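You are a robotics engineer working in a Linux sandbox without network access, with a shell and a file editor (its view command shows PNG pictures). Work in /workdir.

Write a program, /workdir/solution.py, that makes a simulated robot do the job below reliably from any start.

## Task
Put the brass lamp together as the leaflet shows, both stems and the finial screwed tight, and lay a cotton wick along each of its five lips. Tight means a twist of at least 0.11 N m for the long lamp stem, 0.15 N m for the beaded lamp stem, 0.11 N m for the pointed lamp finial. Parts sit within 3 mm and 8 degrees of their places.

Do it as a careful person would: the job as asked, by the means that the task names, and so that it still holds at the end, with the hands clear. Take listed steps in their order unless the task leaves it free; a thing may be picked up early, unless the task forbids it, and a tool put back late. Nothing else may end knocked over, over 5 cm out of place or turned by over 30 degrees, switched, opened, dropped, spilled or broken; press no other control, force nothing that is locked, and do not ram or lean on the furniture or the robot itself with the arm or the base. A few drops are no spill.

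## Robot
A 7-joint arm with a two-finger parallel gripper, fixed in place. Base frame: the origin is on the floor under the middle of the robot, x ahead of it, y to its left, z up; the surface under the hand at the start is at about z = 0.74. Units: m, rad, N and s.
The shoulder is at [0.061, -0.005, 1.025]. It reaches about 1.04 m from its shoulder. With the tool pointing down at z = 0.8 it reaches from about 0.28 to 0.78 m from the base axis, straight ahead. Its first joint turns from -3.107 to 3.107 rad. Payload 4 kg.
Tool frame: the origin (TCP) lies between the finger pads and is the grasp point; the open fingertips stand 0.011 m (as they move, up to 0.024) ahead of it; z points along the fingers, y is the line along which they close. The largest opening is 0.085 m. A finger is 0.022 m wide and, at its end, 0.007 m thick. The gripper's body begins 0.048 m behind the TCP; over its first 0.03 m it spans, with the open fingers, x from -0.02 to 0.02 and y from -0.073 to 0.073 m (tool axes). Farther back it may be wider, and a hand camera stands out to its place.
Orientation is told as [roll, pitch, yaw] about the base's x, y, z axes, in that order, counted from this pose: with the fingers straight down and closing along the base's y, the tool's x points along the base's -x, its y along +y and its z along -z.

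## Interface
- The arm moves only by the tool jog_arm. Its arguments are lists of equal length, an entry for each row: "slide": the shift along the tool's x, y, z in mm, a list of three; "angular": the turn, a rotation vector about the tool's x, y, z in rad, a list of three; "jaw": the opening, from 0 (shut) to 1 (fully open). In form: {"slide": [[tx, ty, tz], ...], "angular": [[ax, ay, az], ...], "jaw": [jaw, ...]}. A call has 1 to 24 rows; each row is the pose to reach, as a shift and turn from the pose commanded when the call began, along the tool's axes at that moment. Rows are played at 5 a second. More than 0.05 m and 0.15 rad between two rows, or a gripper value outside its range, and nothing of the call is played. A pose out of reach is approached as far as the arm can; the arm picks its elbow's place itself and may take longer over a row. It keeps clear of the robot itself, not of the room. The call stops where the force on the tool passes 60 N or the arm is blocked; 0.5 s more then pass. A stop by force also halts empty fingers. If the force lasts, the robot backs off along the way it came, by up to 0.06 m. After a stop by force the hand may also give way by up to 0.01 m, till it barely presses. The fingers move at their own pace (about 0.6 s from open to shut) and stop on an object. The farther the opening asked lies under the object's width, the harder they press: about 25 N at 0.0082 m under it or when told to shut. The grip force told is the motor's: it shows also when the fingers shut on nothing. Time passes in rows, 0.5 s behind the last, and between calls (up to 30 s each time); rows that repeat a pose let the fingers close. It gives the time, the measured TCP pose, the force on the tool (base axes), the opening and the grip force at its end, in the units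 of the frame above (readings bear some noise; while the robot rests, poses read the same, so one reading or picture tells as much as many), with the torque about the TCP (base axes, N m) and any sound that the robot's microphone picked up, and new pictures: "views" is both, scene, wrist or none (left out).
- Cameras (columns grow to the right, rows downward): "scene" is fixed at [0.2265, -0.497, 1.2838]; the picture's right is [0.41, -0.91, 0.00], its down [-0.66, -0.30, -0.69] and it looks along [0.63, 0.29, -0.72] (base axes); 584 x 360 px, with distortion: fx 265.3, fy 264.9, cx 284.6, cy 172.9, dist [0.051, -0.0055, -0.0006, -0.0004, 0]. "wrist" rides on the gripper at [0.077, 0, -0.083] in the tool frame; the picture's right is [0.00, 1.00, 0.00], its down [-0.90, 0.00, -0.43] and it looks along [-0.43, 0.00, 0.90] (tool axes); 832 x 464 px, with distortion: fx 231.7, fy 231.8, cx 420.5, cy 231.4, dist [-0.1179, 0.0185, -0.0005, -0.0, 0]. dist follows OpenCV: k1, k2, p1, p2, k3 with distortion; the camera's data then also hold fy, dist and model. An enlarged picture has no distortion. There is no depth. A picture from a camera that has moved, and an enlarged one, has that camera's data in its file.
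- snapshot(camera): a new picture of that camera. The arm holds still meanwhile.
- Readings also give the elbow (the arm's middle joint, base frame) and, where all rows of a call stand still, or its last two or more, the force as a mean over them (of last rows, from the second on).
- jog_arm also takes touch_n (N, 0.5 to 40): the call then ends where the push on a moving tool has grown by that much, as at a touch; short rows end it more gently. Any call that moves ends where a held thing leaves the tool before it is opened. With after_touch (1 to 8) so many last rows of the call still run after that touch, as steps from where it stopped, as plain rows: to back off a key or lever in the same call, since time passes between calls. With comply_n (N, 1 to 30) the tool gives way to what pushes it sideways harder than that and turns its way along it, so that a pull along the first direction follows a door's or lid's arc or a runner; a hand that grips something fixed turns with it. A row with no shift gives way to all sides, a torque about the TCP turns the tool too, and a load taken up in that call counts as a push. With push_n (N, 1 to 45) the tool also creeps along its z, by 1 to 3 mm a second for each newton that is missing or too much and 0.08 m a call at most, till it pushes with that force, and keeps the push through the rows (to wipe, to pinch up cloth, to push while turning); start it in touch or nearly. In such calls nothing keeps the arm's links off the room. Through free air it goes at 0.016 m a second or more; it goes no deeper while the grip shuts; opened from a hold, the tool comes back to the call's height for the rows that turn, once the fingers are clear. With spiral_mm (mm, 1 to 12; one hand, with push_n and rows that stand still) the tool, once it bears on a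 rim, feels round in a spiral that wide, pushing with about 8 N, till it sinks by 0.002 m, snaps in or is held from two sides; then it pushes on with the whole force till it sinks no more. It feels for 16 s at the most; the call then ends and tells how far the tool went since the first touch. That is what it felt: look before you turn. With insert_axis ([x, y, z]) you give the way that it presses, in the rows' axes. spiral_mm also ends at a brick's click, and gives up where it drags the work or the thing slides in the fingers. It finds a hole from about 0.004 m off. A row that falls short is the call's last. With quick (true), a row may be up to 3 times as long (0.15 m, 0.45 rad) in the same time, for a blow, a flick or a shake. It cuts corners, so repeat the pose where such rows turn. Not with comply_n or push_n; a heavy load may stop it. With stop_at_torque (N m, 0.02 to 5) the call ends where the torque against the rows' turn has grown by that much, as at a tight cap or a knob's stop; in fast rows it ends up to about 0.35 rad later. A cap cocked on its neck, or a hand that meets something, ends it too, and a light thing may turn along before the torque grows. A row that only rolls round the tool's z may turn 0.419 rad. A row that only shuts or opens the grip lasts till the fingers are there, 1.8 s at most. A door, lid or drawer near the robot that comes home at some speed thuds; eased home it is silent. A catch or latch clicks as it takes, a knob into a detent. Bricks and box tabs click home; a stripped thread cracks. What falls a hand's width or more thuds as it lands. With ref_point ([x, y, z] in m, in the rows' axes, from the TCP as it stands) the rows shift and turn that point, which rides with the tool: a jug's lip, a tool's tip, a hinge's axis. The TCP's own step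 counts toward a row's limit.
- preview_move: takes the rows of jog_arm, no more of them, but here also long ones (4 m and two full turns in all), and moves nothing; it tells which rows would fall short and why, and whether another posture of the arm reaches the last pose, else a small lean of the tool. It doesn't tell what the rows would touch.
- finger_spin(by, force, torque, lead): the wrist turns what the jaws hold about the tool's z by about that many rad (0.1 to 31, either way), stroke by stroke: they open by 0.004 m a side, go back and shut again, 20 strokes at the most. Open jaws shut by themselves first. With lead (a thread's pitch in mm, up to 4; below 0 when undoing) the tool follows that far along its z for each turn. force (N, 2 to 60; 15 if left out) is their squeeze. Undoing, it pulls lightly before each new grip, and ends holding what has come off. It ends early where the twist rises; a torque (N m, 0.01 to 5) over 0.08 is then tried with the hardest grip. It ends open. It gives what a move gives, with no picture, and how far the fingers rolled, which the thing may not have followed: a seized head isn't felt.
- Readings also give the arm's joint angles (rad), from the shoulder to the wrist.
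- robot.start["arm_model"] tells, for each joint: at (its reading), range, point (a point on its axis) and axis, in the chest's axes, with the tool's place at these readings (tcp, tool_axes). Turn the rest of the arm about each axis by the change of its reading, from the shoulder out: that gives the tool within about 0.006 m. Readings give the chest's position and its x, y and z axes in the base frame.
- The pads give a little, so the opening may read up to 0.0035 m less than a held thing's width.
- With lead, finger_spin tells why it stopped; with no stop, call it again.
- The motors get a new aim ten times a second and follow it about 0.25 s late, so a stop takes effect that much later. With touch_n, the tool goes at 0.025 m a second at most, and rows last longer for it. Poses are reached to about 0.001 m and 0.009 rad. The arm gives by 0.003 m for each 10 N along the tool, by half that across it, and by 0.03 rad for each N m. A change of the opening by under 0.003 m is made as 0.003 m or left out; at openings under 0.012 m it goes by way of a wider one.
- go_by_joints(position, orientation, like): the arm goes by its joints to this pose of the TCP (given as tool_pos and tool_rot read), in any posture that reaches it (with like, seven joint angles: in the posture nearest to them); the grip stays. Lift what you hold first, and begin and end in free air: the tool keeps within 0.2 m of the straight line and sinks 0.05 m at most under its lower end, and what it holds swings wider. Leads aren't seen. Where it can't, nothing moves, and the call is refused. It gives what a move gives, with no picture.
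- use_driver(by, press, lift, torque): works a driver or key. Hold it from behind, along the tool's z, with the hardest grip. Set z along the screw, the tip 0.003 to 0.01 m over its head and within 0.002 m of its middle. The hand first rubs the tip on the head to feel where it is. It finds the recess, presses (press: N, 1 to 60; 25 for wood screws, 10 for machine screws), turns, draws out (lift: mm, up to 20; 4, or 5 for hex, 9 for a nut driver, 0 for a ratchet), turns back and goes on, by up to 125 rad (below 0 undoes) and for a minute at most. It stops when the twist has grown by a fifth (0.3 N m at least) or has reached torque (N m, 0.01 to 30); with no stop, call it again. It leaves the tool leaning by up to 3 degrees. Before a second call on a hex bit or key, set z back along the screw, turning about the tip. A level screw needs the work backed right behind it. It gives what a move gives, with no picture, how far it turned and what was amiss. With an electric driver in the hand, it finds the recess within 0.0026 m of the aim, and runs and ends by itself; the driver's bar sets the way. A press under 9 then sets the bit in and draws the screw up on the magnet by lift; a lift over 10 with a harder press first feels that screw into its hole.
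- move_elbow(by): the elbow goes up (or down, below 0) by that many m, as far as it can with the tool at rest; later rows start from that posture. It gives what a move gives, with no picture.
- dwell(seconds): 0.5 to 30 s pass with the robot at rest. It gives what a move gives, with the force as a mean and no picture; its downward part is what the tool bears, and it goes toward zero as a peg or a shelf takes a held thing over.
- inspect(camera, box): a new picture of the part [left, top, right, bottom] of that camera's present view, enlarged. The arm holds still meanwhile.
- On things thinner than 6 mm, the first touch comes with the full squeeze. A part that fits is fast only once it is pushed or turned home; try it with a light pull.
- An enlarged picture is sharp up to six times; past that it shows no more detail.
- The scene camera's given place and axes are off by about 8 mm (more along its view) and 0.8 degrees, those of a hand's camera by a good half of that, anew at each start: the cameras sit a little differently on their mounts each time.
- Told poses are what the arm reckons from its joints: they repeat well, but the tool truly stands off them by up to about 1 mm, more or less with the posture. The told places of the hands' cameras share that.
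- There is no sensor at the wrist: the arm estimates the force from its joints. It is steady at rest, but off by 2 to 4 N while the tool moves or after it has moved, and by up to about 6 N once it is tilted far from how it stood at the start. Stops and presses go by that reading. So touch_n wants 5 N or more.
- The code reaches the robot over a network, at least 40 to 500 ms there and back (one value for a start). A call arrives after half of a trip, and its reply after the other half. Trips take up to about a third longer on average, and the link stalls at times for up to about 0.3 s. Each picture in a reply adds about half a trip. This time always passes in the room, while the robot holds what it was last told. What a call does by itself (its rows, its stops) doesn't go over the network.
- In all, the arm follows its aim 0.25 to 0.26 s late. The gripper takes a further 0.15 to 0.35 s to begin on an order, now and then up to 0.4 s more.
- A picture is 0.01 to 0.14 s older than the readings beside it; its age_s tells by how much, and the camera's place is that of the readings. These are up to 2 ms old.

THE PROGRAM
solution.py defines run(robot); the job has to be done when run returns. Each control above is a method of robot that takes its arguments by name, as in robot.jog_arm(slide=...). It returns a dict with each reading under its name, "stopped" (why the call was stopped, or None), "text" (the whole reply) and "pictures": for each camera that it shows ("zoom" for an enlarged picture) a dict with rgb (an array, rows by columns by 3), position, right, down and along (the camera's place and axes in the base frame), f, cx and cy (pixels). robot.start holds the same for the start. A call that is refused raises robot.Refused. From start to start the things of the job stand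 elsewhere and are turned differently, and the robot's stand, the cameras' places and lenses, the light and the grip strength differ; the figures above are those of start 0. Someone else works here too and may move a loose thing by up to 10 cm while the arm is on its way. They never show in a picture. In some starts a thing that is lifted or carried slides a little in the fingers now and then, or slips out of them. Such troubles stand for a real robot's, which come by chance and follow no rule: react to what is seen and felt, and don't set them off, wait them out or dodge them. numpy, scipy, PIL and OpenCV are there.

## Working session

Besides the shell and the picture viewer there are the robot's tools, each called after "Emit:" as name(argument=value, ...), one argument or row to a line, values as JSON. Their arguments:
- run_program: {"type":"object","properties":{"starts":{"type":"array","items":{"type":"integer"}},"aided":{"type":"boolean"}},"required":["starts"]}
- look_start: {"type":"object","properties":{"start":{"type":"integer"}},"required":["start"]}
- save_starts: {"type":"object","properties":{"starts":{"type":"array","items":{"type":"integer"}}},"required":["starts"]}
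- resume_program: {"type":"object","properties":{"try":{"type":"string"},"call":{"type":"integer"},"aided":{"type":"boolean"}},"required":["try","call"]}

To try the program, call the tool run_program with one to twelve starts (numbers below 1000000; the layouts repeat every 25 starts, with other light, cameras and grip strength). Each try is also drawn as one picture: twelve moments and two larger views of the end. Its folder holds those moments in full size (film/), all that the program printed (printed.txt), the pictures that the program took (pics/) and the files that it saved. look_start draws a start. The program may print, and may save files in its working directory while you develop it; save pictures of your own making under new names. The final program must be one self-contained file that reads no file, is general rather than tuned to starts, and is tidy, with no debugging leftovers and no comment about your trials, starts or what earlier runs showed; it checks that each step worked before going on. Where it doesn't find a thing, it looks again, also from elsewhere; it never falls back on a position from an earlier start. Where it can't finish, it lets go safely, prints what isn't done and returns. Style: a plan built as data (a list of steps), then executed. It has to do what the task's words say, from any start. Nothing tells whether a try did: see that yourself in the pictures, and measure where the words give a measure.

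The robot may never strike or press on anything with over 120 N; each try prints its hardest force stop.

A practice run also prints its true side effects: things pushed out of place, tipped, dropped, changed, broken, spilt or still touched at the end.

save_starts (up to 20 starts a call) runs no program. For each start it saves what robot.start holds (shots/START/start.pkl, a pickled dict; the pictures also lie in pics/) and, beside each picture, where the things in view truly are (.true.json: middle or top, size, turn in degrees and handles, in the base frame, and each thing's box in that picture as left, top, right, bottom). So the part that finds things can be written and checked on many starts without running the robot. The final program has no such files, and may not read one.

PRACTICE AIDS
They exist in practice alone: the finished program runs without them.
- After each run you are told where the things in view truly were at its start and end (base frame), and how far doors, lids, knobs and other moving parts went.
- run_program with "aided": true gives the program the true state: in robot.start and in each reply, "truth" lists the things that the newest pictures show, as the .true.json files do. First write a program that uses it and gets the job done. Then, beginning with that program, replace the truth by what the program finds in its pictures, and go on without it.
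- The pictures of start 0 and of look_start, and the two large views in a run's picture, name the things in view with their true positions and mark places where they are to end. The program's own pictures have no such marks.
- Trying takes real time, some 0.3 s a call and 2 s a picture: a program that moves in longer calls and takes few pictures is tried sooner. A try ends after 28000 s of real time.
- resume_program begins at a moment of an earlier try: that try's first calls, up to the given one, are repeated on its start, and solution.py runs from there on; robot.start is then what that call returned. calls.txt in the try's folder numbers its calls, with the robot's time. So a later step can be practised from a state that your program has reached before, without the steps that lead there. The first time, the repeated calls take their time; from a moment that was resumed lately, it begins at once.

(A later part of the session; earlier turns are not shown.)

Emit:
run_program(
  starts=[6,7,8,9,10,11],
  aided=true,
)

```text
start 6: the program ran to its end; ended at 981 s after 378 calls; force stops 0; side effects: none; picture: runs/024_start6/film.png
truly, at the start (base frame, m): lamp foot middle [0.59, -0.109, 0.765], turned -11.0 degrees; lamp ring middle [0.586, 0.163, 0.752], turned 91.0 degrees; round drip dish middle [0.547, -0.274, 0.757], turned -38.0 degrees; star oil bowl middle [0.728, -0.306, 0.761], turned -172.0 degrees; cotton wick middle [0.557, -0.404, 0.76], turned -92.0 degrees; cotton wick middle [0.603, -0.405, 0.76], turned -92.0 degrees; cotton wick middle [0.649, -0.406, 0.76], turned -92.0 degrees; cotton wick middle [0.695, -0.408, 0.76], turned -92.0 degrees; cotton wick middle [0.741, -0.409, 0.76], turned -92.0 degrees; long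 lamp stem middle [0.707, 0.054, 0.79], turned 91.0 degrees; beaded lamp stem middle [0.706, 0.164, 0.798], turned 91.0 degrees; pointed lamp finial middle [0.587, 0.053, 0.777], turned 91.0 degrees; lamp stem tray middle [0.647, 0.108, 0.746], turned -89.0 degrees; blue napkin middle [0.642, 0.369, 0.754], its own corners [[0.664, 0.4, 0.741], [0.718, 0.348, 0.742], [0.69, 0.317, 0.749], [0.55, 0.452, 0.741]], 33% lying open
truly, at the end (base frame, m): lamp foot middle [0.59, -0.109, 0.765], turned -11.0 degrees; lamp ring middle [0.59, -0.109, 0.858], turned 30.0 degrees; round drip dish middle [0.59, -0.109, 0.931], turned -19.0 degrees; star oil bowl middle [0.59, -0.114, 0.953], turned -173.0 degrees; cotton wick middle [0.627, -0.116, 0.952], turned 169.0 degrees; cotton wick middle [0.565, -0.081, 0.952], turned 132.0 degrees; cotton wick middle [0.594, -0.147, 0.952], turned 96.0 degrees; cotton wick middle [0.556, -0.125, 0.951], turned 25.0 degrees; cotton wick middle [0.608, -0.075, 0.952], turned -119.0 degrees; long lamp stem middle [0.59, -0.109, 0.828], turned 81.0 degrees; beaded lamp stem middle [0.59, -0.109, 0.92], turned 42.0 degrees; pointed lamp finial middle [0.59, -0.109, 0.999], turned -141.0 degrees; lamp stem tray middle [0.647, 0.108, 0.746], turned -89.0 degrees; lamp leaflet middle [0.925, -0.133, 0.873], turned -90.0 degrees; wick board middle [0.651, -0.328, 0.749], turned -92.0 degrees
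2 troubles; lay a wick along lip 5: stopped in row 5: the held thing left the tool; the commanded pose

start 7: the program ran to its end; ended at 947 s after 340 calls; force stops 0; side effects: none; picture: runs/024_start7/film.png
truly, at the start (base frame, m): lamp foot middle [0.591, 0.101, 0.765], turned -84.0 degrees; lamp ring middle [0.52, 0.36, 0.752], turned 100.0 degrees; round drip dish middle [0.526, -0.091, 0.757], turned 73.0 degrees; star oil bowl middle [0.665, -0.075, 0.761], turned -90.0 degrees; cotton wick middle [0.513, -0.203, 0.76], turned -90.0 degrees; cotton wick middle [0.559, -0.203, 0.76], turned -90.0 degrees; cotton wick middle [0.605, -0.203, 0.76], turned -90.0 degrees; cotton wick middle [0.697, -0.203, 0.76], turned -90.0 degrees; long lamp stem middle [0.658, 0.273, 0.79], turned 100.0 degrees; beaded lamp stem middle [0.638, 0.381, 0.798], turned 100.0 degrees; pointed lamp finial middle [0.54, 0.251, 0.777], turned 100.0 degrees; folded red t-shirt middle [0.412, -0.619, 0.771], turned -89.0 degrees; wick board middle [0.605, -0.125, 0.749], turned -90.0 degrees; folded teal t-shirt middle [0.415, -0.614, 0.75], turned -91.0 degrees
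truly, at the end (base frame, m): lamp foot middle [0.592, 0.101, 0.765], turned -84.0 degrees; lamp ring middle [0.592, 0.101, 0.858], turned 48.0 degrees; round drip dish middle [0.592, 0.101, 0.931], turned 92.0 degrees; star oil bowl middle [0.593, 0.106, 0.953], turned -8.0 degrees; cotton wick middle [0.557, 0.119, 0.952], turned 154.0 degrees; cotton wick middle [0.61, 0.068, 0.952], turned -62.0 degrees; cotton wick middle [0.599, 0.14, 0.952], turned 81.0 degrees; cotton wick middle [0.566, 0.073, 0.952], turned -134.0 degrees; cotton wick middle [0.629, 0.108, 0.952], turned -170.0 degrees; long lamp stem middle [0.592, 0.101, 0.828], turned 71.0 degrees; beaded lamp stem middle [0.592, 0.101, 0.92], turned 67.0 degrees; pointed lamp finial middle [0.592, 0.101, 0.999], turned -126.0 degrees; lamp leaflet middle [0.865, 0.148, 0.873], turned -91.0 degrees; lamp stem tray middle [0.589, 0.316, 0.746], turned -80.0 degrees; wick board middle [0.605, -0.125, 0.749], turned -90.0 degrees
1 troubles; lay a wick along lip 2: stopped in row 5: the held thing left the tool; the commanded pose

start 8: the program ran to its end; ended at 1474 s after 720 calls; force stops 0; side effects: none; picture: runs/024_start8/film.png
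truly, at the start (base frame, m): lamp foot middle [0.65, -0.056, 0.765], turned -97.0 degrees; lamp ring middle [0.588, 0.238, 0.752], turned 93.0 degrees; round drip dish middle [0.54, -0.25, 0.757], turned 32.0 degrees; star oil bowl middle [0.715, -0.225, 0.761], turned -90.0 degrees; cotton wick middle [0.609, -0.353, 0.76], turned -90.0 degrees; long lamp stem middle [0.713, 0.134, 0.79], turned 93.0 degrees; beaded lamp stem middle [0.708, 0.244, 0.798], turned 93.0 degrees; pointed lamp finial middle [0.593, 0.128, 0.777], turned 93.0 degrees
truly, at the end (base frame, m): lamp foot middle [0.65, -0.056, 0.765], turned -97.0 degrees; lamp ring middle [0.651, -0.056, 0.858], turned 41.0 degrees; round drip dish middle [0.65, -0.056, 0.931], turned 67.0 degrees; star oil bowl middle [0.653, -0.052, 0.953], turned -24.0 degrees; cotton wick middle [0.623, -0.03, 0.952], turned 136.0 degrees; cotton wick middle [0.619, -0.075, 0.951], turned 29.0 degrees; long lamp stem middle [0.65, -0.056, 0.828], turned 132.0 degrees; beaded lamp stem middle [0.65, -0.056, 0.92], turned 42.0 degrees; pointed lamp finial middle [0.65, -0.056, 0.999], turned -139.0 degrees; lamp stem tray middle [0.65, 0.186, 0.746], turned -87.0 degrees; blue napkin middle [0.643, 0.419, 0.754], its own corners [[0.664, 0.449, 0.741], [0.718, 0.397, 0.742], [0.69, 0.367, 0.749], [0.551, 0.501, 0.741]], 33% lying open; lamp leaflet middle [0.915, -0.05, 0.873], turned -90.0 degrees
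12 troubles; Not done: lay a wick along lip 5

start 9: the program ran to its end; ended at 986 s after 407 calls; force stops 0; side effects: none; picture: runs/024_start9/film.png
truly, at the start (base frame, m): lamp foot middle [0.521, -0.056, 0.765], turned 100.0 degrees; lamp ring middle [0.542, 0.205, 0.752], turned 95.0 degrees; round drip dish middle [0.498, -0.268, 0.757], turned 111.0 degrees; star oil bowl middle [0.66, -0.226, 0.761], turned -90.0 degrees; cotton wick middle [0.509, -0.355, 0.76], turned -90.0 degrees; long lamp stem middle [0.671, 0.106, 0.79], turned 95.0 degrees; beaded lamp stem middle [0.661, 0.215, 0.798], turned 95.0 degrees; pointed lamp finial middle [0.551, 0.095, 0.777], turned 95.0 degrees
truly, at the end (base frame, m): lamp foot middle [0.521, -0.056, 0.765], turned 96.0 degrees; lamp ring middle [0.522, -0.056, 0.858], turned 45.0 degrees; round drip dish middle [0.522, -0.056, 0.931], turned 147.0 degrees; star oil bowl middle [0.524, -0.051, 0.953], turned -24.0 degrees; cotton wick middle [0.538, -0.02, 0.952], turned 66.0 degrees; cotton wick middle [0.53, -0.094, 0.952], turned -78.0 degrees; cotton wick middle [0.487, -0.075, 0.952], turned -150.0 degrees; cotton wick middle [0.561, -0.058, 0.952], turned 174.0 degrees; cotton wick middle [0.492, -0.03, 0.952], turned -42.0 degrees; long lamp stem middle [0.521, -0.056, 0.828], turned 153.0 degrees; beaded lamp stem middle [0.521, -0.056, 0.92], turned 33.0 degrees; pointed lamp finial middle [0.521, -0.056, 0.999], turned -125.0 degrees; lamp stem tray middle [0.606, 0.155, 0.746], turned -85.0 degrees; lamp leaflet middle [0.867, -0.017, 0.873], turned -89.0 degrees; wick board middle [0.602, -0.277, 0.749], turned -90.0 degrees
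3 troubles; lay a wick along lip 3: stopped in row 5: the held thing left the tool; the commanded pose

start 10: the program ran to its end; ended at 923 s after 346 calls; force stops 0; side effects: none; picture: runs/024_start10/film.png
truly, at the start (base frame, m): lamp foot middle [0.584, -0.045, 0.765], turned -90.0 degrees; lamp ring middle [0.536, 0.224, 0.752], turned 86.0 degrees; round drip dish middle [0.544, -0.261, 0.757], turned -84.0 degrees; star oil bowl middle [0.661, -0.225, 0.761], turned -88.0 degrees; cotton wick middle [0.514, -0.359, 0.76], turned -88.0 degrees; cotton wick middle [0.56, -0.357, 0.76], turned -88.0 degrees; cotton wick middle [0.606, -0.355, 0.76], turned -88.0 degrees; cotton wick middle [0.652, -0.354, 0.76], turned -88.0 degrees; cotton wick middle [0.698, -0.352, 0.76], turned -88.0 degrees; long lamp stem middle [0.648, 0.106, 0.79], turned 86.0 degrees; beaded lamp stem middle [0.656, 0.216, 0.798], turned 86.0 degrees; pointed lamp finial middle [0.528, 0.114, 0.777], turned 86.0 degrees; lamp stem tray middle [0.592, 0.165, 0.746], turned -94.0 degrees; blue napkin middle [0.592, 0.419, 0.754], its own corners [[0.614, 0.45, 0.741], [0.668, 0.398, 0.742], [0.64, 0.367, 0.749], [0.5, 0.501, 0.741]], 33% lying open
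truly, at the end (base frame, m): lamp foot middle [0.584, -0.045, 0.765], turned -91.0 degrees; lamp ring middle [0.584, -0.044, 0.858], turned 45.0 degrees; round drip dish middle [0.584, -0.045, 0.931], turned -55.0 degrees; star oil bowl middle [0.585, -0.041, 0.953], turned -23.0 degrees; cotton wick middle [0.625, -0.051, 0.953], turned 175.0 degrees; cotton wick middle [0.554, -0.019, 0.952], turned 138.0 degrees; cotton wick middle [0.59, -0.082, 0.952], turned -78.0 degrees; cotton wick middle [0.55, -0.064, 0.952], turned -149.0 degrees; cotton wick middle [0.599, -0.008, 0.952], turned -113.0 degrees; long lamp stem middle [0.584, -0.045, 0.828], turned 65.0 degrees; beaded lamp stem middle [0.584, -0.045, 0.92], turned 26.0 degrees; pointed lamp finial middle [0.584, -0.045, 0.999], turned -144.0 degrees; lamp stem tray middle [0.592, 0.165, 0.746], turned -94.0 degrees; lamp leaflet middle [0.871, -0.145, 0.873], turned -88.0 degrees; wick board middle [0.606, -0.28, 0.749], turned -87.0 degrees
0 troubles;

start 11: the program ran to its end; ended at 1077 s after 392 calls; force stops 0; side effects: none; picture: runs/024_start11/film.png
truly, at the start (base frame, m): lamp foot middle [0.653, 0.016, 0.765], turned -91.0 degrees; lamp ring middle [0.613, 0.294, 0.752], turned 80.0 degrees; round drip dish middle [0.572, -0.182, 0.757], turned 14.0 degrees; star oil bowl middle [0.715, -0.175, 0.761], turned -90.0 degrees; cotton wick middle [0.563, -0.303, 0.76], turned -90.0 degrees; cotton wick middle [0.609, -0.303, 0.76], turned -90.0 degrees; cotton wick middle [0.655, -0.303, 0.76], turned -90.0 degrees; cotton wick middle [0.701, -0.303, 0.76], turned -90.0 degrees; cotton wick middle [0.747, -0.303, 0.76], turned -90.0 degrees; long lamp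 stem middle [0.713, 0.166, 0.79], turned 80.0 degrees; beaded lamp stem middle [0.731, 0.274, 0.798], turned 80.0 degrees; pointed lamp finial middle [0.595, 0.186, 0.777], turned 80.0 degrees; wick board middle [0.655, -0.225, 0.749], turned -90.0 degrees
truly, at the end (base frame, m): lamp foot middle [0.653, 0.016, 0.765], turned -91.0 degrees; lamp ring middle [0.654, 0.016, 0.858], turned 40.0 degrees; round drip dish middle [0.653, 0.017, 0.931], turned 20.0 degrees; star oil bowl middle [0.654, 0.021, 0.953], turned -18.0 degrees; cotton wick middle [0.623, 0.04, 0.952], turned 144.0 degrees; cotton wick middle [0.665, -0.02, 0.952], turned -74.0 degrees; cotton wick middle [0.664, 0.055, 0.952], turned -108.0 degrees; cotton wick middle [0.688, 0.018, 0.951], turned 178.0 degrees; cotton wick middle [0.623, -0.006, 0.952], turned 35.0 degrees; long lamp stem middle [0.653, 0.016, 0.828], turned 132.0 degrees; beaded lamp stem middle [0.653, 0.016, 0.92], turned 13.0 degrees; pointed lamp finial middle [0.653, 0.016, 0.999], turned -147.0 degrees; lamp leaflet middle [0.925, 0.026, 0.873], turned -90.0 degrees; lamp stem tray middle [0.663, 0.23, 0.746], turned -100.0 degrees; wick board middle [0.655, -0.225, 0.749], turned -90.0 degrees
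3 troubles; lay a wick along lip 5: stopped in row 3: the held thing left the tool; the commanded pose
```

```bash
cd /workdir; ls; ls dev; wc -l dev/p*.py; cat dev/ev.sh; cat dev/build.py
```

```text
dev
pics
runs
shots
solution.py
start0
base.py
build.py
cam.py
dbg.py
droptest.py
ev.sh
fitprof.py
m.pkl
m9.pkl
mkresume.py
mont.py
p1_vision.py
p1b_parts.py
p2_arm.py
p3_job.py
p3_job_v1.py
prof.py
resume.py
siftba.py
t1.py
t2.py
tools.py
  527 dev/p1_vision.py
   20 dev/p1b_parts.py
  161 dev/p2_arm.py
  529 dev/p3_job.py
  426 dev/p3_job_v1.py
    9 dev/prof.py
 1672 total
#!/bin/bash
# events of runs
for r in "$@"; do echo "--- $r"; grep -E "\] wick [0-9]|TROUBLE|SLID|MOVED|left the|REACH" /workdir/runs/$r/dbg.txt | awk '{k=$1 " " $2; if ($2=="TROUBLE" && k==last) next; last=k; print}' | sed -E 's/ +/ /g; s/stopped in row//; s/; the commanded pose.*//' | cut -c1-150; done
import sys, os
D='/workdir/dev/'
def source(names): return ''.join(open(D+n+'.py').read() for n in names if os.path.exists(D+n+'.py'))
CORE=['p1_vision','p1b_parts','p2_arm','p3_job']
def module():
    import types
    open('/tmp/core.py','w').write(source(CORE)); m=types.ModuleType('V'); exec(compile(source(CORE),'/tmp/core.py','exec'),m.__dict__); return m
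if __name__=='__main__':
    open('/workdir/solution.py','w').write(source(CORE+sys.argv[1:])); compile(open('/workdir/solution.py').read(),'s','exec')
```

```bash
cd /workdir; cat dev/p3_job.py
```

```text
# ---------------------------------------------------------------- the job

# Heights: of the part's seat over the table, of the thread it runs down, and, over its own underside, of the
# place where the pads press it and of the lowest place that the fingertips may reach.
Part = namedtuple('Part', 'shape seat thread pinch tips width')
PARTS = {
    'long stem': Part(LONG_STEM, seat=42 * MM, thread=3.7 * MM, pinch=50 * MM, tips=32 * MM, width=30 * MM),
    'ring': Part(RING, seat=110 * MM, thread=0, pinch=8 * MM, tips=2.2 * MM, width=56 * MM),
    'beaded stem': Part(BEADED_STEM, seat=126 * MM, thread=3.7 * MM, pinch=52 * MM, tips=39 * MM, width=28 * MM),
    'dish': Part(DISH, seat=182 * MM, thread=0, pinch=13 * MM, tips=6.5 * MM, width=23 * MM),
    'bowl': Part(BOWL, seat=200 * MM, thread=0, pinch=21 * MM, tips=15 * MM, width=23 * MM),
    'finial': Part(FINIAL, seat=226 * MM, thread=7 * MM, pinch=26 * MM, tips=14 * MM, width=27 * MM),
}
THREAD_PITCH = 1.25 * MM
LIP_SLOPE = 0.17
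LIP_MIDDLE = np.array([39.3, 0, 12.3]) * MM
LEAFLET_LEAN = 0.33
LYING, SLANT = 0.7, 0.6
STATIONS = [(0.58, 0.0, 0.0), (0.56, -0.25, 0.0), (0.56, 0.25, 0.0), (0.40, 0.0, 0.0), (0.55, -0.1, 1.4), (0.55, 0.1, -1.4),
            (0.38, -0.3, 0.7), (0.38, 0.3, -0.7)]
YAWS = np.arange(36) * np.pi / 18


def hand_spheres(opening):
    """Middles (tool frame) and radii of spheres that cover the gripper and its camera."""
    side, tip = opening / 2 / MM, finger_reach(opening) / MM
    half = [(0, side + 2, tip - 11, 11), (0, side + 5, 0, 13), (0, side + 10, -20, 18), (0, side + 16, -40, 22),
            (0, 48, -65, 26), (77, 25, -90, 28)]
    spheres = np.array(half + [(x, -y, z, r) for x, y, z, r in half]
                       + [(0, 0, -95, 45), (0, 0, -150, 50), (0, 0, -220, 50), (45, 0, -100, 30)]) * MM
    return spheres[:, :3], spheres[:, 3]


def box_round(shape, pose, margin):
    """Points that take in the shape at the pose, with a margin."""
    points = pose.apply(np.vstack(shape.patches))
    return np.vstack([points + margin * heading(k * np.pi / 2) for k in range(4)])


def upright(position, yaw=0.0):
    return Pose(position, turn(yaw * UP))


def grip(part, pose, yaw, pitch):
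    """The hand that takes the part at that yaw about its axis, with the fingers pitched against the axis."""
    R = turn_onto(UP, pose.axis) @ turn(yaw * UP) @ FINGERS_DOWN @ turn([0, pitch, 0])
    if pose.tilt < LYING:
        pinch, up, room = pose.apply(part.pinch * UP), pose.axis, part.pinch - part.tips
    else:
        pinch, up, room = pose.apply(part.shape.middle), UP, 11 * MM
    bite = (room - 11 * MM * abs(up @ R[:, 0])) / -(up @ R[:, 2])
    return Pose(pinch + R[:, 2] * (bite - finger_reach(part.width)), R)


def pointing(pose):
    """The heading of a lying thing's axis."""
    return np.arctan2(pose.axis[1], pose.axis[0])


class Job:
    def __init__(self, robot):
        self.robot, self.arm = robot, Arm(robot)
        self.shapes = {'lamp': Stack([(FOOT, Pose([0, 0, 0]))]), **{name: part.shape for name, part in PARTS.items()}}
        self.shapes.update({f'wick {k + 1}': WICK for k in range(5)})
        self.places, self.lips, self.misses = {}, {}, []
        self.table, self.back = TABLE, 0.0
        self.held = self.hold = self.first_hold = self.home = None

    # ---- getting about

    def obstacles(self, *but):
        clouds = [pose.apply(np.vstack(self.shapes[name].patches)) for name, pose in self.places.items() if name not in but]
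        return np.vstack(clouds + [[[0, 0, 0]]])

    def judge(self, opening, *but):
        """A cost for hand poses: it grows near things, the table, the leaflet behind them and the arm's limits."""
        arm, things = self.arm, cKDTree(self.obstacles(*but))
        middles, radii = hand_spheres(opening)

        def cost(hand):
            spheres, wrist = hand.apply(middles), arm.wrist_angle(hand)
            height = spheres[:, 2] - self.table
            room = np.min(np.minimum.reduce([things.query(spheres)[0], self.back + LEAFLET_LEAN * height - spheres[:, 0],
                                             np.where(radii > 20 * MM, height + 15 * MM, 1.0)]) - radii)
            tried = sum(abs(hand.R[:, 1] @ miss.R[:, 1]) ** 4 for miss in self.misses if np.linalg.norm(hand.p - miss.p) < 0.03)
            return (100 * max(0.025 - room, 0) + arm.strain(hand) + tried
                    + 0.1 * abs(wrist) + 0.05 * abs(wrist - arm.reply['joint angles'][6]))

        return cost

    def hang(self, hand):
        """How far the gripper and its load reach down under the TCP."""
        middles, radii = hand_spheres(self.arm.opening)
        load = self.hold.apply(np.vstack(self.shapes[self.held].patches)) if self.held else middles
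        return max(np.max(radii - middles @ hand.R[2]), np.max(-load @ hand.R[2]))

    def travel(self, goal, opening=None):
        """Up, across over everything on the way, and down to the goal."""
        arm = self.arm
        points, way = self.obstacles(), flat(goal.p - arm.hand.p)
        if np.linalg.norm(way) < 10 * MM and np.linalg.norm(turn_vector(goal.R @ arm.hand.R.T)) < 0.2:
            return arm.go(goal, opening=opening)
        nearest = arm.hand.p + np.clip((points - arm.hand.p) @ way / (way @ way + 1e-9), 0, 1)[:, None] * way
        near = np.linalg.norm((points - nearest)[:, :2], axis=1) < 0.15
        unseen = max(0.112, 0 if 'lamp' in self.places else self.shapes['lamp'].height)
        level = np.max(points[near, 2], initial=self.table + unseen) + 0.02 + max(self.hang(arm.hand), self.hang(goal))
        rise, cross = (hand.shifted(UP * max(level - hand.p[2], 0)) for hand in (arm.hand, goal))
        arm.go(arm.drawn_in(rise), arm.drawn_in(cross), goal, opening=opening)

    # ---- finding things

    def survey(self, *wanted, enough=all):
        """Looks over the table, from one station after another, until the wanted things are found."""
        arm = self.arm
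        for x, y, swing in STATIONS:
            station = hand_pose([x, y, self.table], arm.bearing([x, y, 0]) + np.pi + swing)
            height = max(0.35, self.shapes['lamp'].height + self.hang(station) + 0.025)
            self.travel(arm.drawn_in(station.shifted(height * UP)), None if self.held else FULL_OPENING)
            wide = arm.look()
            for colour in {self.shapes[name].colour for name in wanted}:
                for points in blobs(wide, colour):
                    self.identify(wide, points, colour)
            if enough(name in self.places for name in wanted):
                return
        raise Trouble('not found: ' + ', '.join(name for name in wanted if name not in self.places))

    def identify(self, wide, points, colour):
        """Takes a closer look at a patch of colour that is not accounted for, and notes what lies there."""
        missing = {shape: name for name, shape in self.shapes.items()
                   if shape.colour == colour and name not in self.places and name != self.held}.values()
        known = [(self.shapes[name], pose) for name, pose in self.places.items()] + self.screens()
        if (not missing or not 0.3 < np.linalg.norm(points.mean(0)[:2]) < 0.95
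                or screened(points, wide.camera.p, known).mean() > 0.6):
            return
        view = self.arm.zoom(np.vstack([points + 20 * MM * heading(k * np.pi / 2) for k in range(4)]))
        ranked = sorted(((score, name, pose) for name in missing for score, pose in guesses(view, self.shapes[name], points)),
                        key=lambda guess: -guess[0])
        fits = [(name, locate(view, self.shapes[name], pose, 4 * MM, self.screens()))
                for score, name, pose in ranked[:4] if score > max(0.45, ranked[0][0] - 0.2)]
        for name, found in sorted(fits, key=lambda entry: (0.35 - entry[1].quality) * entry[1].count):
            shape = self.shapes[name]
            middle = found.pose.apply(shape.middle)
            apart = all(np.linalg.norm(flat(pose.apply(self.shapes[other].middle) - middle))
                        > 0.7 * (self.shapes[other].radius + shape.radius) + 3 * MM for other, pose in self.places.items())
            if believed(view, shape, found) and apart and name not in self.places:
                self.places[name] = found.pose
                self.back = max(self.back, middle[0] + shape.radius + 15 * MM)

    def screens(self):
        return [(self.shapes[self.held], self.arm.hand @ self.hold)] if self.held else []

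    def place_of(self, name):
        if name not in self.places:
            self.survey(name)
        return self.places[name]

    def sight(self, name, reach=15 * MM):
        """Measures anew where the thing is, from where the hand stands; forgets it if it is no longer there."""
        shape, pose = self.shapes[name], self.places.pop(name)
        view = self.arm.zoom(box_round(shape, pose, reach))
        found = locate(view, shape, pose, reach)
        if not believed(view, shape, found):
            raise Trouble(f'the {name} is not where it was')
        self.places[name] = found.pose
        return view

    def measure(self, name, hand, rise, opening):
        """Comes down to the given rise over the grip, and fixes the thing's place from two pictures on the way."""
        arm, shape = self.arm, self.shapes[name]
        high = hand().shifted(rise + 30 * MM * UP)
        asides = [arm.drawn_in(high.shifted(side * 50 * MM * flat(high.R[:, 1]))) for side in (1, -1)]
        self.travel(min(asides, key=self.judge(opening)), opening)
        far = self.sight(name, 25 * MM)
        before = self.places[name].apply(shape.middle)
        arm.go(arm.drawn_in(hand().shifted(rise + 30 * MM * UP)), hand().shifted(rise))
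        near = self.sight(name, 8 * MM)
        found = fit([near, far], shape, self.places[name], [4 * MM] * 3 + [0.1, 0.1, 0.2], 2 * MM)
        if found.quality < FAIR or np.linalg.norm(found.pose.apply(shape.middle) - before) > 10 * MM:
            raise Trouble(f'the {name} has moved')
        self.places[name] = levelled([near, far], shape, found).pose

    def look_around(self):
        self.survey('lamp', *PARTS)

    def calibrate_camera(self):
        """Finds how the hand camera sits on its mount, from pictures of the foot taken all round it."""
        arm, views = self.arm, []
        for ahead, left, up, wrist, lean in [(0, 0.1, 0.23, 2.0, 0), (0, -0.1, 0.23, 2.0, 0), (0, 0, 0.16, 2.0, 0),
                                             (0, 0, 0.16, 0.7, 0), (0, 0, 0.16, -0.7, 0), (0, 0, 0.16, -2.0, 0),
                                             (0, 0.06, 0.17, -1.6, -0.35), (0, -0.06, 0.17, -1.6, 0.35),
                                             (-0.06, 0, 0.17, -1.6, 0.35j), (0, -0.05, 0.16, -1.6, 0)]:
            position = self.place_of('lamp').p + [ahead, left, up]
            self.travel(arm.drawn_in(hand_pose(position, arm.bearing(position) + np.pi + wrist, [lean.real, -lean.imag, 0])))
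            view = self.sight('lamp')
            views.append((view, self.places['lamp']))
        pose = Pose(np.median([own.p for _, own in views], axis=0))
        for _ in range(3):
            arm.mount, pose = calibrate(views, FOOT, pose, arm.mount)
            for view, _ in views:
                view.camera = view.told @ arm.mount
            views = [(view, fit([view], FOOT, pose, [4 * MM] * 3 + [0.003, 0.003, 0]).pose) for view, _ in views]
        if max(np.linalg.norm(flat(own.p - pose.p)) for _, own in views) > 1 * MM:
            arm.mount = Pose([0, 0, 0])
            raise Trouble('the pictures of the foot do not agree')
        self.places['lamp'], self.table = pose, pose.p[2]

    # ---- taking, holding and letting go

    def close_on(self, name, width, tolerance):
        """Shuts the fingers on the thing and lifts it a little."""
        arm, opening = self.arm, self.arm.opening
        arm.jaws(0)
        if abs(arm.width - width) > tolerance:
            self.misses.append(arm.hand)
            arm.jaws(opening)
            raise Trouble(f'the fingers did not close on the {name}')
        self.held, self.home = name, self.places.pop(name)
        self.hold = self.first_hold = arm.hand.inverse() @ self.home
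        arm.go(arm.hand.shifted(UP * 30 * MM), pace=0.01)

    def reach_round(self, name, hand, rise):
        """Brings the open fingers down round the part."""
        arm = self.arm
        arm.settle(hand.shifted(rise))
        if not arm.feel_to(hand, force=8, pace=5 * MM):
            self.misses.append(hand)
            raise Trouble(f'the fingers met something on their way to the {name}')
        arm.settle(hand)

    def pick(self, name, choices):
        """Takes the part with the best of the (yaw, pitch) choices; a lying part's yaws count from its heading."""
        arm, part = self.arm, PARTS[name]
        opening, lying = part.width + 13 * MM, self.places[name].tilt > LYING
        rise = 45 * MM * UP if lying else self.places[name].axis * (part.shape.height - part.tips + 16 * MM)
        cost = self.judge(opening, name)

        def hand(yaw, pitch):
            return grip(part, self.places[name], yaw + lying * pointing(self.places[name]), pitch)

        choice = min(choices, key=lambda c: cost(hand(*c)) + arm.strain(hand(*c).shifted(rise)) + 2 * np.arccos(-hand(*c).axis[2]))
        self.measure(name, lambda: hand(*choice), rise, opening)
        self.reach_round(name, hand(*choice), rise)
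        self.close_on(name, part.width, 4 * MM)
        self.check_hold()

    def stand_up(self, name):
        """Sets a fallen part on its base, on the table before the lamp; if need be it is first laid there to suit the arm."""
        part, lamp = PARTS[name], self.place_of('lamp').p
        cost, things = self.judge(part.width + 13 * MM, name), cKDTree(self.obstacles(name)[:, :2])
        spots = [np.array([x, lamp[1] + y, self.table]) for x in (0.38, 0.42) for y in (-0.1, 0, 0.1)]

        def slanted(pose):
            return cost(grip(part, pose, pointing(pose), -SLANT))

        def resting(pose):
            """The pose at each spot and yaw, with the cost of leaving the held part there."""
            for spot, yaw in itertools.product(spots, YAWS):
                turned = upright([0, 0, 0], yaw) @ pose
                lowest = turned.apply(np.vstack(part.shape.patches))[:, 2].min()
                there = turned.shifted(spot - flat(turned.apply(part.shape.middle)) - lowest * UP)
                yield cost(there @ self.hold.inverse()) + 50 * max(0.1 - things.query(spot[:2])[0], 0), there

        if slanted(self.places[name]) > 1.5:
            self.pick(name, [(yaw, side * np.pi / 2 + lean) for yaw, side in ((0, -1), (np.pi, 1)) for lean in np.arange(-4, 5) * 0.1])
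            self.set_down(min(resting(self.home), key=lambda entry: entry[0] + slanted(entry[1]))[1])
        self.pick(name, [(0, -SLANT)])
        self.set_down(min(resting(Pose([0, 0, 0])), key=lambda entry: entry[0])[1])

    def take(self, name):
        if self.place_of(name).tilt > LYING:
            self.stand_up(name)
        self.pick(name, itertools.product(YAWS, np.arange(-8, 9) * 0.05))

    def check_hold(self):
        """Measures how the held part sits in the fingers."""
        arm, part = self.arm, PARTS[self.held]
        shape, pose, pinch = part.shape, arm.hand @ self.hold, part.pinch * UP
        view = arm.zoom(np.vstack([box_round(shape, pose.shifted(-drop * UP), 8 * MM) for drop in (0, 15 * MM)]))
        across, swivel = arm.hand.R[:, 0], pose.axis if shape.period else arm.hand.R[:, 1]
        slides = sorted(itertools.product(range(13), (0, -1, 1), range(-3, 4)), key=np.linalg.norm)
        fits = (fit([view], shape, nudged(pose, np.r_[3 * MM * (aside * across - drop * UP), 0.08 * swing * swivel], pinch),
                    [4 * MM, 0.5 * MM, 4 * MM, 0.03, 0.1, 0.1], axes=arm.hand.R) for drop, aside, swing in slides)
        found = best_of(itertools.islice(fits, 14))
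        if found.quality < 0.6:
            found = best_of(itertools.chain([found], fits))
        if found.quality < FAIR:
            raise Trouble(f'the {self.held} is not seen in the fingers')
        self.hold = arm.hand.inverse() @ found.pose
        if np.linalg.norm(self.hold.apply(pinch) - self.first_hold.apply(pinch)) > 5 * MM:
            raise Trouble(f'the {self.held} has slid in the fingers')

    def let_go(self, gap):
        """Opens the fingers by the gap and draws them up clear of what they held."""
        arm, name = self.arm, self.held
        self.places[name], self.held = arm.hand @ self.hold, None
        arm.jaws(min(arm.width + gap, FULL_OPENING))
        top = self.places[name].apply(np.vstack(self.shapes[name].patches))[:, 2].max()
        arm.go(arm.drawn_in(arm.hand.shifted(UP * (top + 35 * MM - arm.hand.p[2]))), pace=0.012)

    def set_down(self, pose):
        """Lowers the held thing to the pose until it touches, and lets go."""
        hand = pose @ self.hold.inverse()
        self.travel(hand.shifted(35 * MM * UP))
        self.arm.feel_to(hand, beyond=3 * MM)
        self.let_go(12 * MM)

    def recover(self, keep):
        """Brings the hand into free air. What it holds is put back, unless it may be kept and is well held."""
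        arm = self.arm
        if self.held:
            arm.jaws(0)
            if arm.width < 2 * MM:
                self.held = None
            elif not (keep and self.held in PARTS and self.home.tilt < LYING and attempt(self, Job.check_hold) is None):
                return self.set_down(self.home)
        arm.move(arm.drawn_in(arm.hand.shifted(UP * np.clip(self.table + 0.35 - arm.hand.p[2], 0, 60 * MM))), pace=0.012)

    # ---- building

    def sight_lamp(self, *screens):
        """Measures anew where the top of the lamp stands; forgets the lamp if it is no longer there."""
        lamp, pose = self.shapes['lamp'], self.places.pop('lamp')
        view = self.arm.zoom(np.vstack([box_round(*thing, 5 * MM) for thing in ((lamp, pose), *screens)]))
        spread, top = [3 * MM, 3 * MM, 0.3 * MM, 0.002, 0.002, 0.1], lamp.height * UP
        swings = sorted(np.arange(-0.6, 0.62, 0.06), key=abs) if lamp.period else [0]
        found = best_of((fit([view], lamp, pose @ upright([0, 0, 0], swing), spread, 2 * MM, [*screens, *self.screens()], top)
                         for swing in swings), 0.68)
        if found.quality < 0.38:
            raise Trouble('the lamp is not where it was')
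        self.places['lamp'] = upright(flat(found.pose.apply(top)) + self.table * UP, found.pose.yaw if lamp.period else 0)
        return view

    def put_on(self, name):
        """Lowers the held part over the stud until it rests on its seat or on the start of its thread."""
        arm, part, stud = self.arm, PARTS[name], self.shapes['lamp'].height

        def hand_for(yaw, height):
            return upright(self.places['lamp'].p + height * UP, yaw) @ self.hold.inverse()

        def aside(yaw):
            hand = hand_for(yaw, stud + 25 * MM)
            return arm.drawn_in(hand.shifted(-75 * MM * unit(flat(hand.R[:, 0]))))

        lip = arm.bearing(self.place_of('lamp').p)
        cost = self.judge(arm.width, 'lamp')
        yaw = min(lip + np.arange(5) * BOWL.period if part.shape.period else YAWS,
                  key=lambda yaw: cost(hand_for(yaw, stud + 25 * MM)) + cost(hand_for(yaw, part.seat)))
        self.travel(aside(yaw))
        self.check_hold()
        self.sight_lamp()
        arm.go(hand_for(yaw, stud + 25 * MM), hand_for(yaw, stud + 10 * MM), pace=0.02)
        self.check_hold()
        arm.settle(hand_for(yaw, stud + 5 * MM), self.hold.p)
        arm.feel_to(hand_for(yaw, part.seat + part.thread), beyond=5 * MM, pace=1.5 * MM)
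        self.check_hold()
        off = (arm.hand @ self.hold).p - self.places['lamp'].p - (part.seat + part.thread) * UP
        if abs(off[2]) > 2.5 * MM or np.linalg.norm(flat(off)) > 1.8 * MM:
            raise Trouble(f'the {name} does not go onto the stud')
        self.let_go(12 * MM)

    def on_stud(self, name):
        """Looks at the lamp aslant; gives the part's pose on it, over its seat, or None if it is not there."""
        arm, part, lamp = self.arm, PARTS[name], self.place_of('lamp')
        seat = lamp.p + part.seat * UP
        expected = self.places.pop(name, Pose(seat))
        level = self.table + max(self.shapes['lamp'].height, part.seat + part.shape.height) + 40 * MM
        hands = [hand_pose(flat(lamp.p) + level * UP - 40 * MM * heading(yaw), yaw) for yaw in YAWS]
        self.travel(arm.drawn_in(min(hands, key=self.judge(FULL_OPENING))), FULL_OPENING)
        view = self.sight_lamp((part.shape, expected))
        seat = self.places['lamp'].p + part.seat * UP
        swings = sorted(np.arange(-0.6, 0.62, 0.08), key=abs) if part.shape.period else [0]
        found = best_of(fit([view], part.shape, upright(seat + rise * UP, expected.yaw + swing),
                            [0.4 * MM, 0.4 * MM, 5 * MM, 0.01, 0.01, 0.1])
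                        for swing in swings for rise in (0, 3.5 * MM, 7 * MM))
        return found.pose.shifted(-seat) if found.quality > FAIR else None

    def tighten(self, name, gap, twist_needed):
        """Spins the part down the gap to its seat, until it takes well over the twist that is needed."""
        arm, part = self.arm, PARTS[name]
        pose = self.places[name] = Pose(self.places['lamp'].p + UP * (part.seat + gap))
        opening, rise = part.width + 13 * MM, UP * (part.shape.height - part.tips + 10 * MM)
        hand = min((grip(part, pose, yaw, 0) for yaw in YAWS), key=self.judge(opening, name, 'lamp'))
        self.travel(arm.drawn_in(hand.shifted(rise)), opening)
        self.reach_round(name, hand, rise)
        spare, tight = -2 * np.pi * gap / THREAD_PITCH, False
        while not tight and spare < 30:
            torque = twist_needed + (0.16 if spare < 8 else 0.08)
            reply = arm.note(self.robot.finger_spin(by=24, force=15, torque=torque, lead=THREAD_PITCH / MM))
            arm.aim, arm.opening = arm.hand, arm.width
            spare += max(reply['fingers rolled'], 2)
            tight = 'rose to the torque' in (reply['stopped'] or '')
        arm.go(arm.drawn_in(arm.hand.shifted(rise)), pace=0.012)
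        if not tight:
            raise Trouble(f'the {name} does not come tight')

    def fit_part(self, name, twist_needed=0.0):
        """Puts the part on the lamp, unless it is on the stud already, and screws it tight if it has a thread."""
        part = PARTS[name]
        sits = None if self.held or self.away(name) else self.on_stud(name)
        if sits is None:
            if not self.held:
                self.take(name)
            self.put_on(name)
            sits = self.on_stud(name)
        if sits is not None and part.thread:
            self.tighten(name, np.clip(sits.p[2], 0, part.thread), twist_needed)
            sits = self.on_stud(name)
        if sits is None or abs(sits.p[2]) > 2.2 * MM or sits.tilt > 0.08:
            raise Trouble(f'the {name} is not seen on its seat')
        member = self.shapes.pop(name), upright(part.seat * UP, sits.yaw - self.places['lamp'].yaw)
        self.shapes['lamp'] = Stack(self.shapes['lamp'].members + [member])

    def away(self, name):
        """Whether the thing is known to be somewhere else than on the lamp."""
        return name in self.places and np.linalg.norm(flat(self.places[name].p - self.place_of('lamp').p)) > 20 * MM

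    # ---- wicks

    def wick_grip(self, name, end, pitch, roll):
        """The hand that pinches one end of the wick with a corner of its fingertips, its camera on that side."""
        pose = self.places[name]
        along = unit(flat(pose.axis * end))
        frame = Pose(pose.apply(WICK.middle) + pose.axis * end * 19 * MM - 2.8 * MM * UP, np.c_[along, np.cross(along, UP), -UP])
        return frame @ Pose([0, 0, 0], turn([roll, 0, 0]) @ turn([0, -pitch, 0])) @ Pose([-11 * MM, 0, -finger_reach(5 * MM)])

    def lip(self, number):
        """The frame of a lip's wick: its middle, with x outward along it."""
        _, bowl = next(member for member in self.shapes['lamp'].members if member[0] is BOWL)
        return self.place_of('lamp') @ bowl @ upright([0, 0, 0], BOWL.period * number) @ Pose(LIP_MIDDLE, turn([0, -LIP_SLOPE, 0]))

    def over_lip(self, number, hold):
        """The hand that holds the wick in line with the lip, its fingertips just clear of the bowl's rim."""
        lip, along = self.lip(number), hold.axis * np.sign(hold.axis[0])
        R = lip.R @ np.diag([1, -1, -1]) @ turn_onto(along, np.array([1.0, 0, 0]))
        hand = Pose(lip.p - R @ hold.apply(WICK.middle), R)
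        tip = hand.apply([4 * MM, 0, finger_reach(5 * MM)])
        return hand.shifted(UP * (self.table + PARTS['bowl'].seat + 18 * MM - tip[2]))

    def ease_down(self, hand, point=(0, 0, 0)):
        """Comes down the last few millimetres to the pose, and stops short where the fingertips touch."""
        arm = self.arm
        arm.settle(hand.shifted(6 * MM * UP), point)
        if arm.feel(-6 * MM * UP, 6, pace=1.5 * MM):
            arm.move(arm.hand.shifted(0.5 * MM * UP))

    def take_wick(self, number):
        arm, opening = self.arm, 16 * MM
        loose = [name for name, shape in self.shapes.items() if shape is WICK]
        if not any(name in self.places for name in loose):
            self.survey(*loose, enough=any)
        loose = [name for name in loose if name in self.places]
        judge = self.judge(opening, *loose)

        def cost(choice):
            name, _, pitch, roll = choice
            hand = self.wick_grip(*choice)
            laying = self.over_lip(number, hand.inverse() @ self.places[name]).shifted(20 * MM * UP)
            return (judge(hand) + arm.strain(laying) + abs(pitch - LIP_SLOPE) + 4 * abs(roll)
                    - 10 * np.linalg.norm(flat(self.places[name].p)))

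        name, end, pitch, roll = min(itertools.product(loose, (1, -1), np.arange(0.1, 0.56, 0.07), np.arange(-4, 5) * 0.04), key=cost)
        outward = self.places[name].axis * end

        def hand():
            return self.wick_grip(name, np.sign(self.places[name].axis @ outward), pitch, roll)

        self.measure(name, hand, 25 * MM * UP, opening)
        self.ease_down(hand())
        self.close_on(name, 5.5 * MM, 2.5 * MM)

    def lay_wick(self, number):
        arm = self.arm
        self.take_wick(number)
        self.travel(arm.drawn_in(self.over_lip(number, self.hold).shifted(85 * MM * UP)))
        self.sight_lamp()
        hand, name = self.over_lip(number, self.hold), self.held
        arm.go(hand.shifted(25 * MM * UP), hand.shifted(6 * MM * UP), pace=0.02)
        self.ease_down(hand, self.hold.apply(WICK.middle))
        self.let_go(6.5 * MM)
        del self.places[name], self.shapes[name]
        arm.go(arm.drawn_in(hand.shifted(85 * MM * UP)), opening=0.05)
        self.check_wick(number)

    def check_wick(self, number):
        lip = self.lip(number)
        pose = lip @ Pose([-WICK.height / 2, 0, 0], turn([0, np.pi / 2, 0]))
        view = self.arm.zoom(box_round(WICK, pose, 15 * MM))
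        start = overlap(view, WICK, pose, 8 * MM)[1]
        found = fit([view], WICK, start, [4 * MM, 4 * MM, 0.5 * MM, 0, 0.02, 0.1], axes=lip.R)
        off = lip.inverse() @ found.pose
        _log('wick', number, '%.2f %.2f' % (found.quality, twist(view, WICK, found.pose)), off.apply(WICK.middle) * 1000, off.axis * 57.3)


PLAN = [
    ('find the parts', Job.look_around, ()),
    ('calibrate the camera', Job.calibrate_camera, ()),
    ('screw the long stem onto the foot', Job.fit_part, ('long stem', 0.11)),
    ('slide the ring on', Job.fit_part, ('ring',)),
    ('screw the beaded stem on', Job.fit_part, ('beaded stem', 0.15)),
    ('slide the dish on', Job.fit_part, ('dish',)),
    ('slide the bowl on', Job.fit_part, ('bowl',)),
    ('screw the finial on', Job.fit_part, ('finial', 0.11)),
    *((f'lay a wick along lip {k + 1}', Job.lay_wick, (lip,)) for k, lip in enumerate((2, 3, 1, 4, 0))),
]
ATTEMPTS = 10


def attempt(job, step, *arguments):
    """Runs the step; gives what went wrong, or None."""
    try:
        step(job, *arguments)
    except (Trouble, job.robot.Refused) as trouble:
        return trouble


def run(robot):
    job = Job(robot)
    for k, (text, step, arguments) in enumerate(PLAN):
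        for left in reversed(range(ATTEMPTS)):
            trouble = attempt(job, step, *arguments)
            if trouble is None:
                break
            print(f'{text}: {trouble}')
            any(attempt(job, Job.recover, left % 2) is None for _ in range(3))
        else:
            print('Not done: ' + '; '.join(text for text, _, _ in PLAN[k:]))
            return
```

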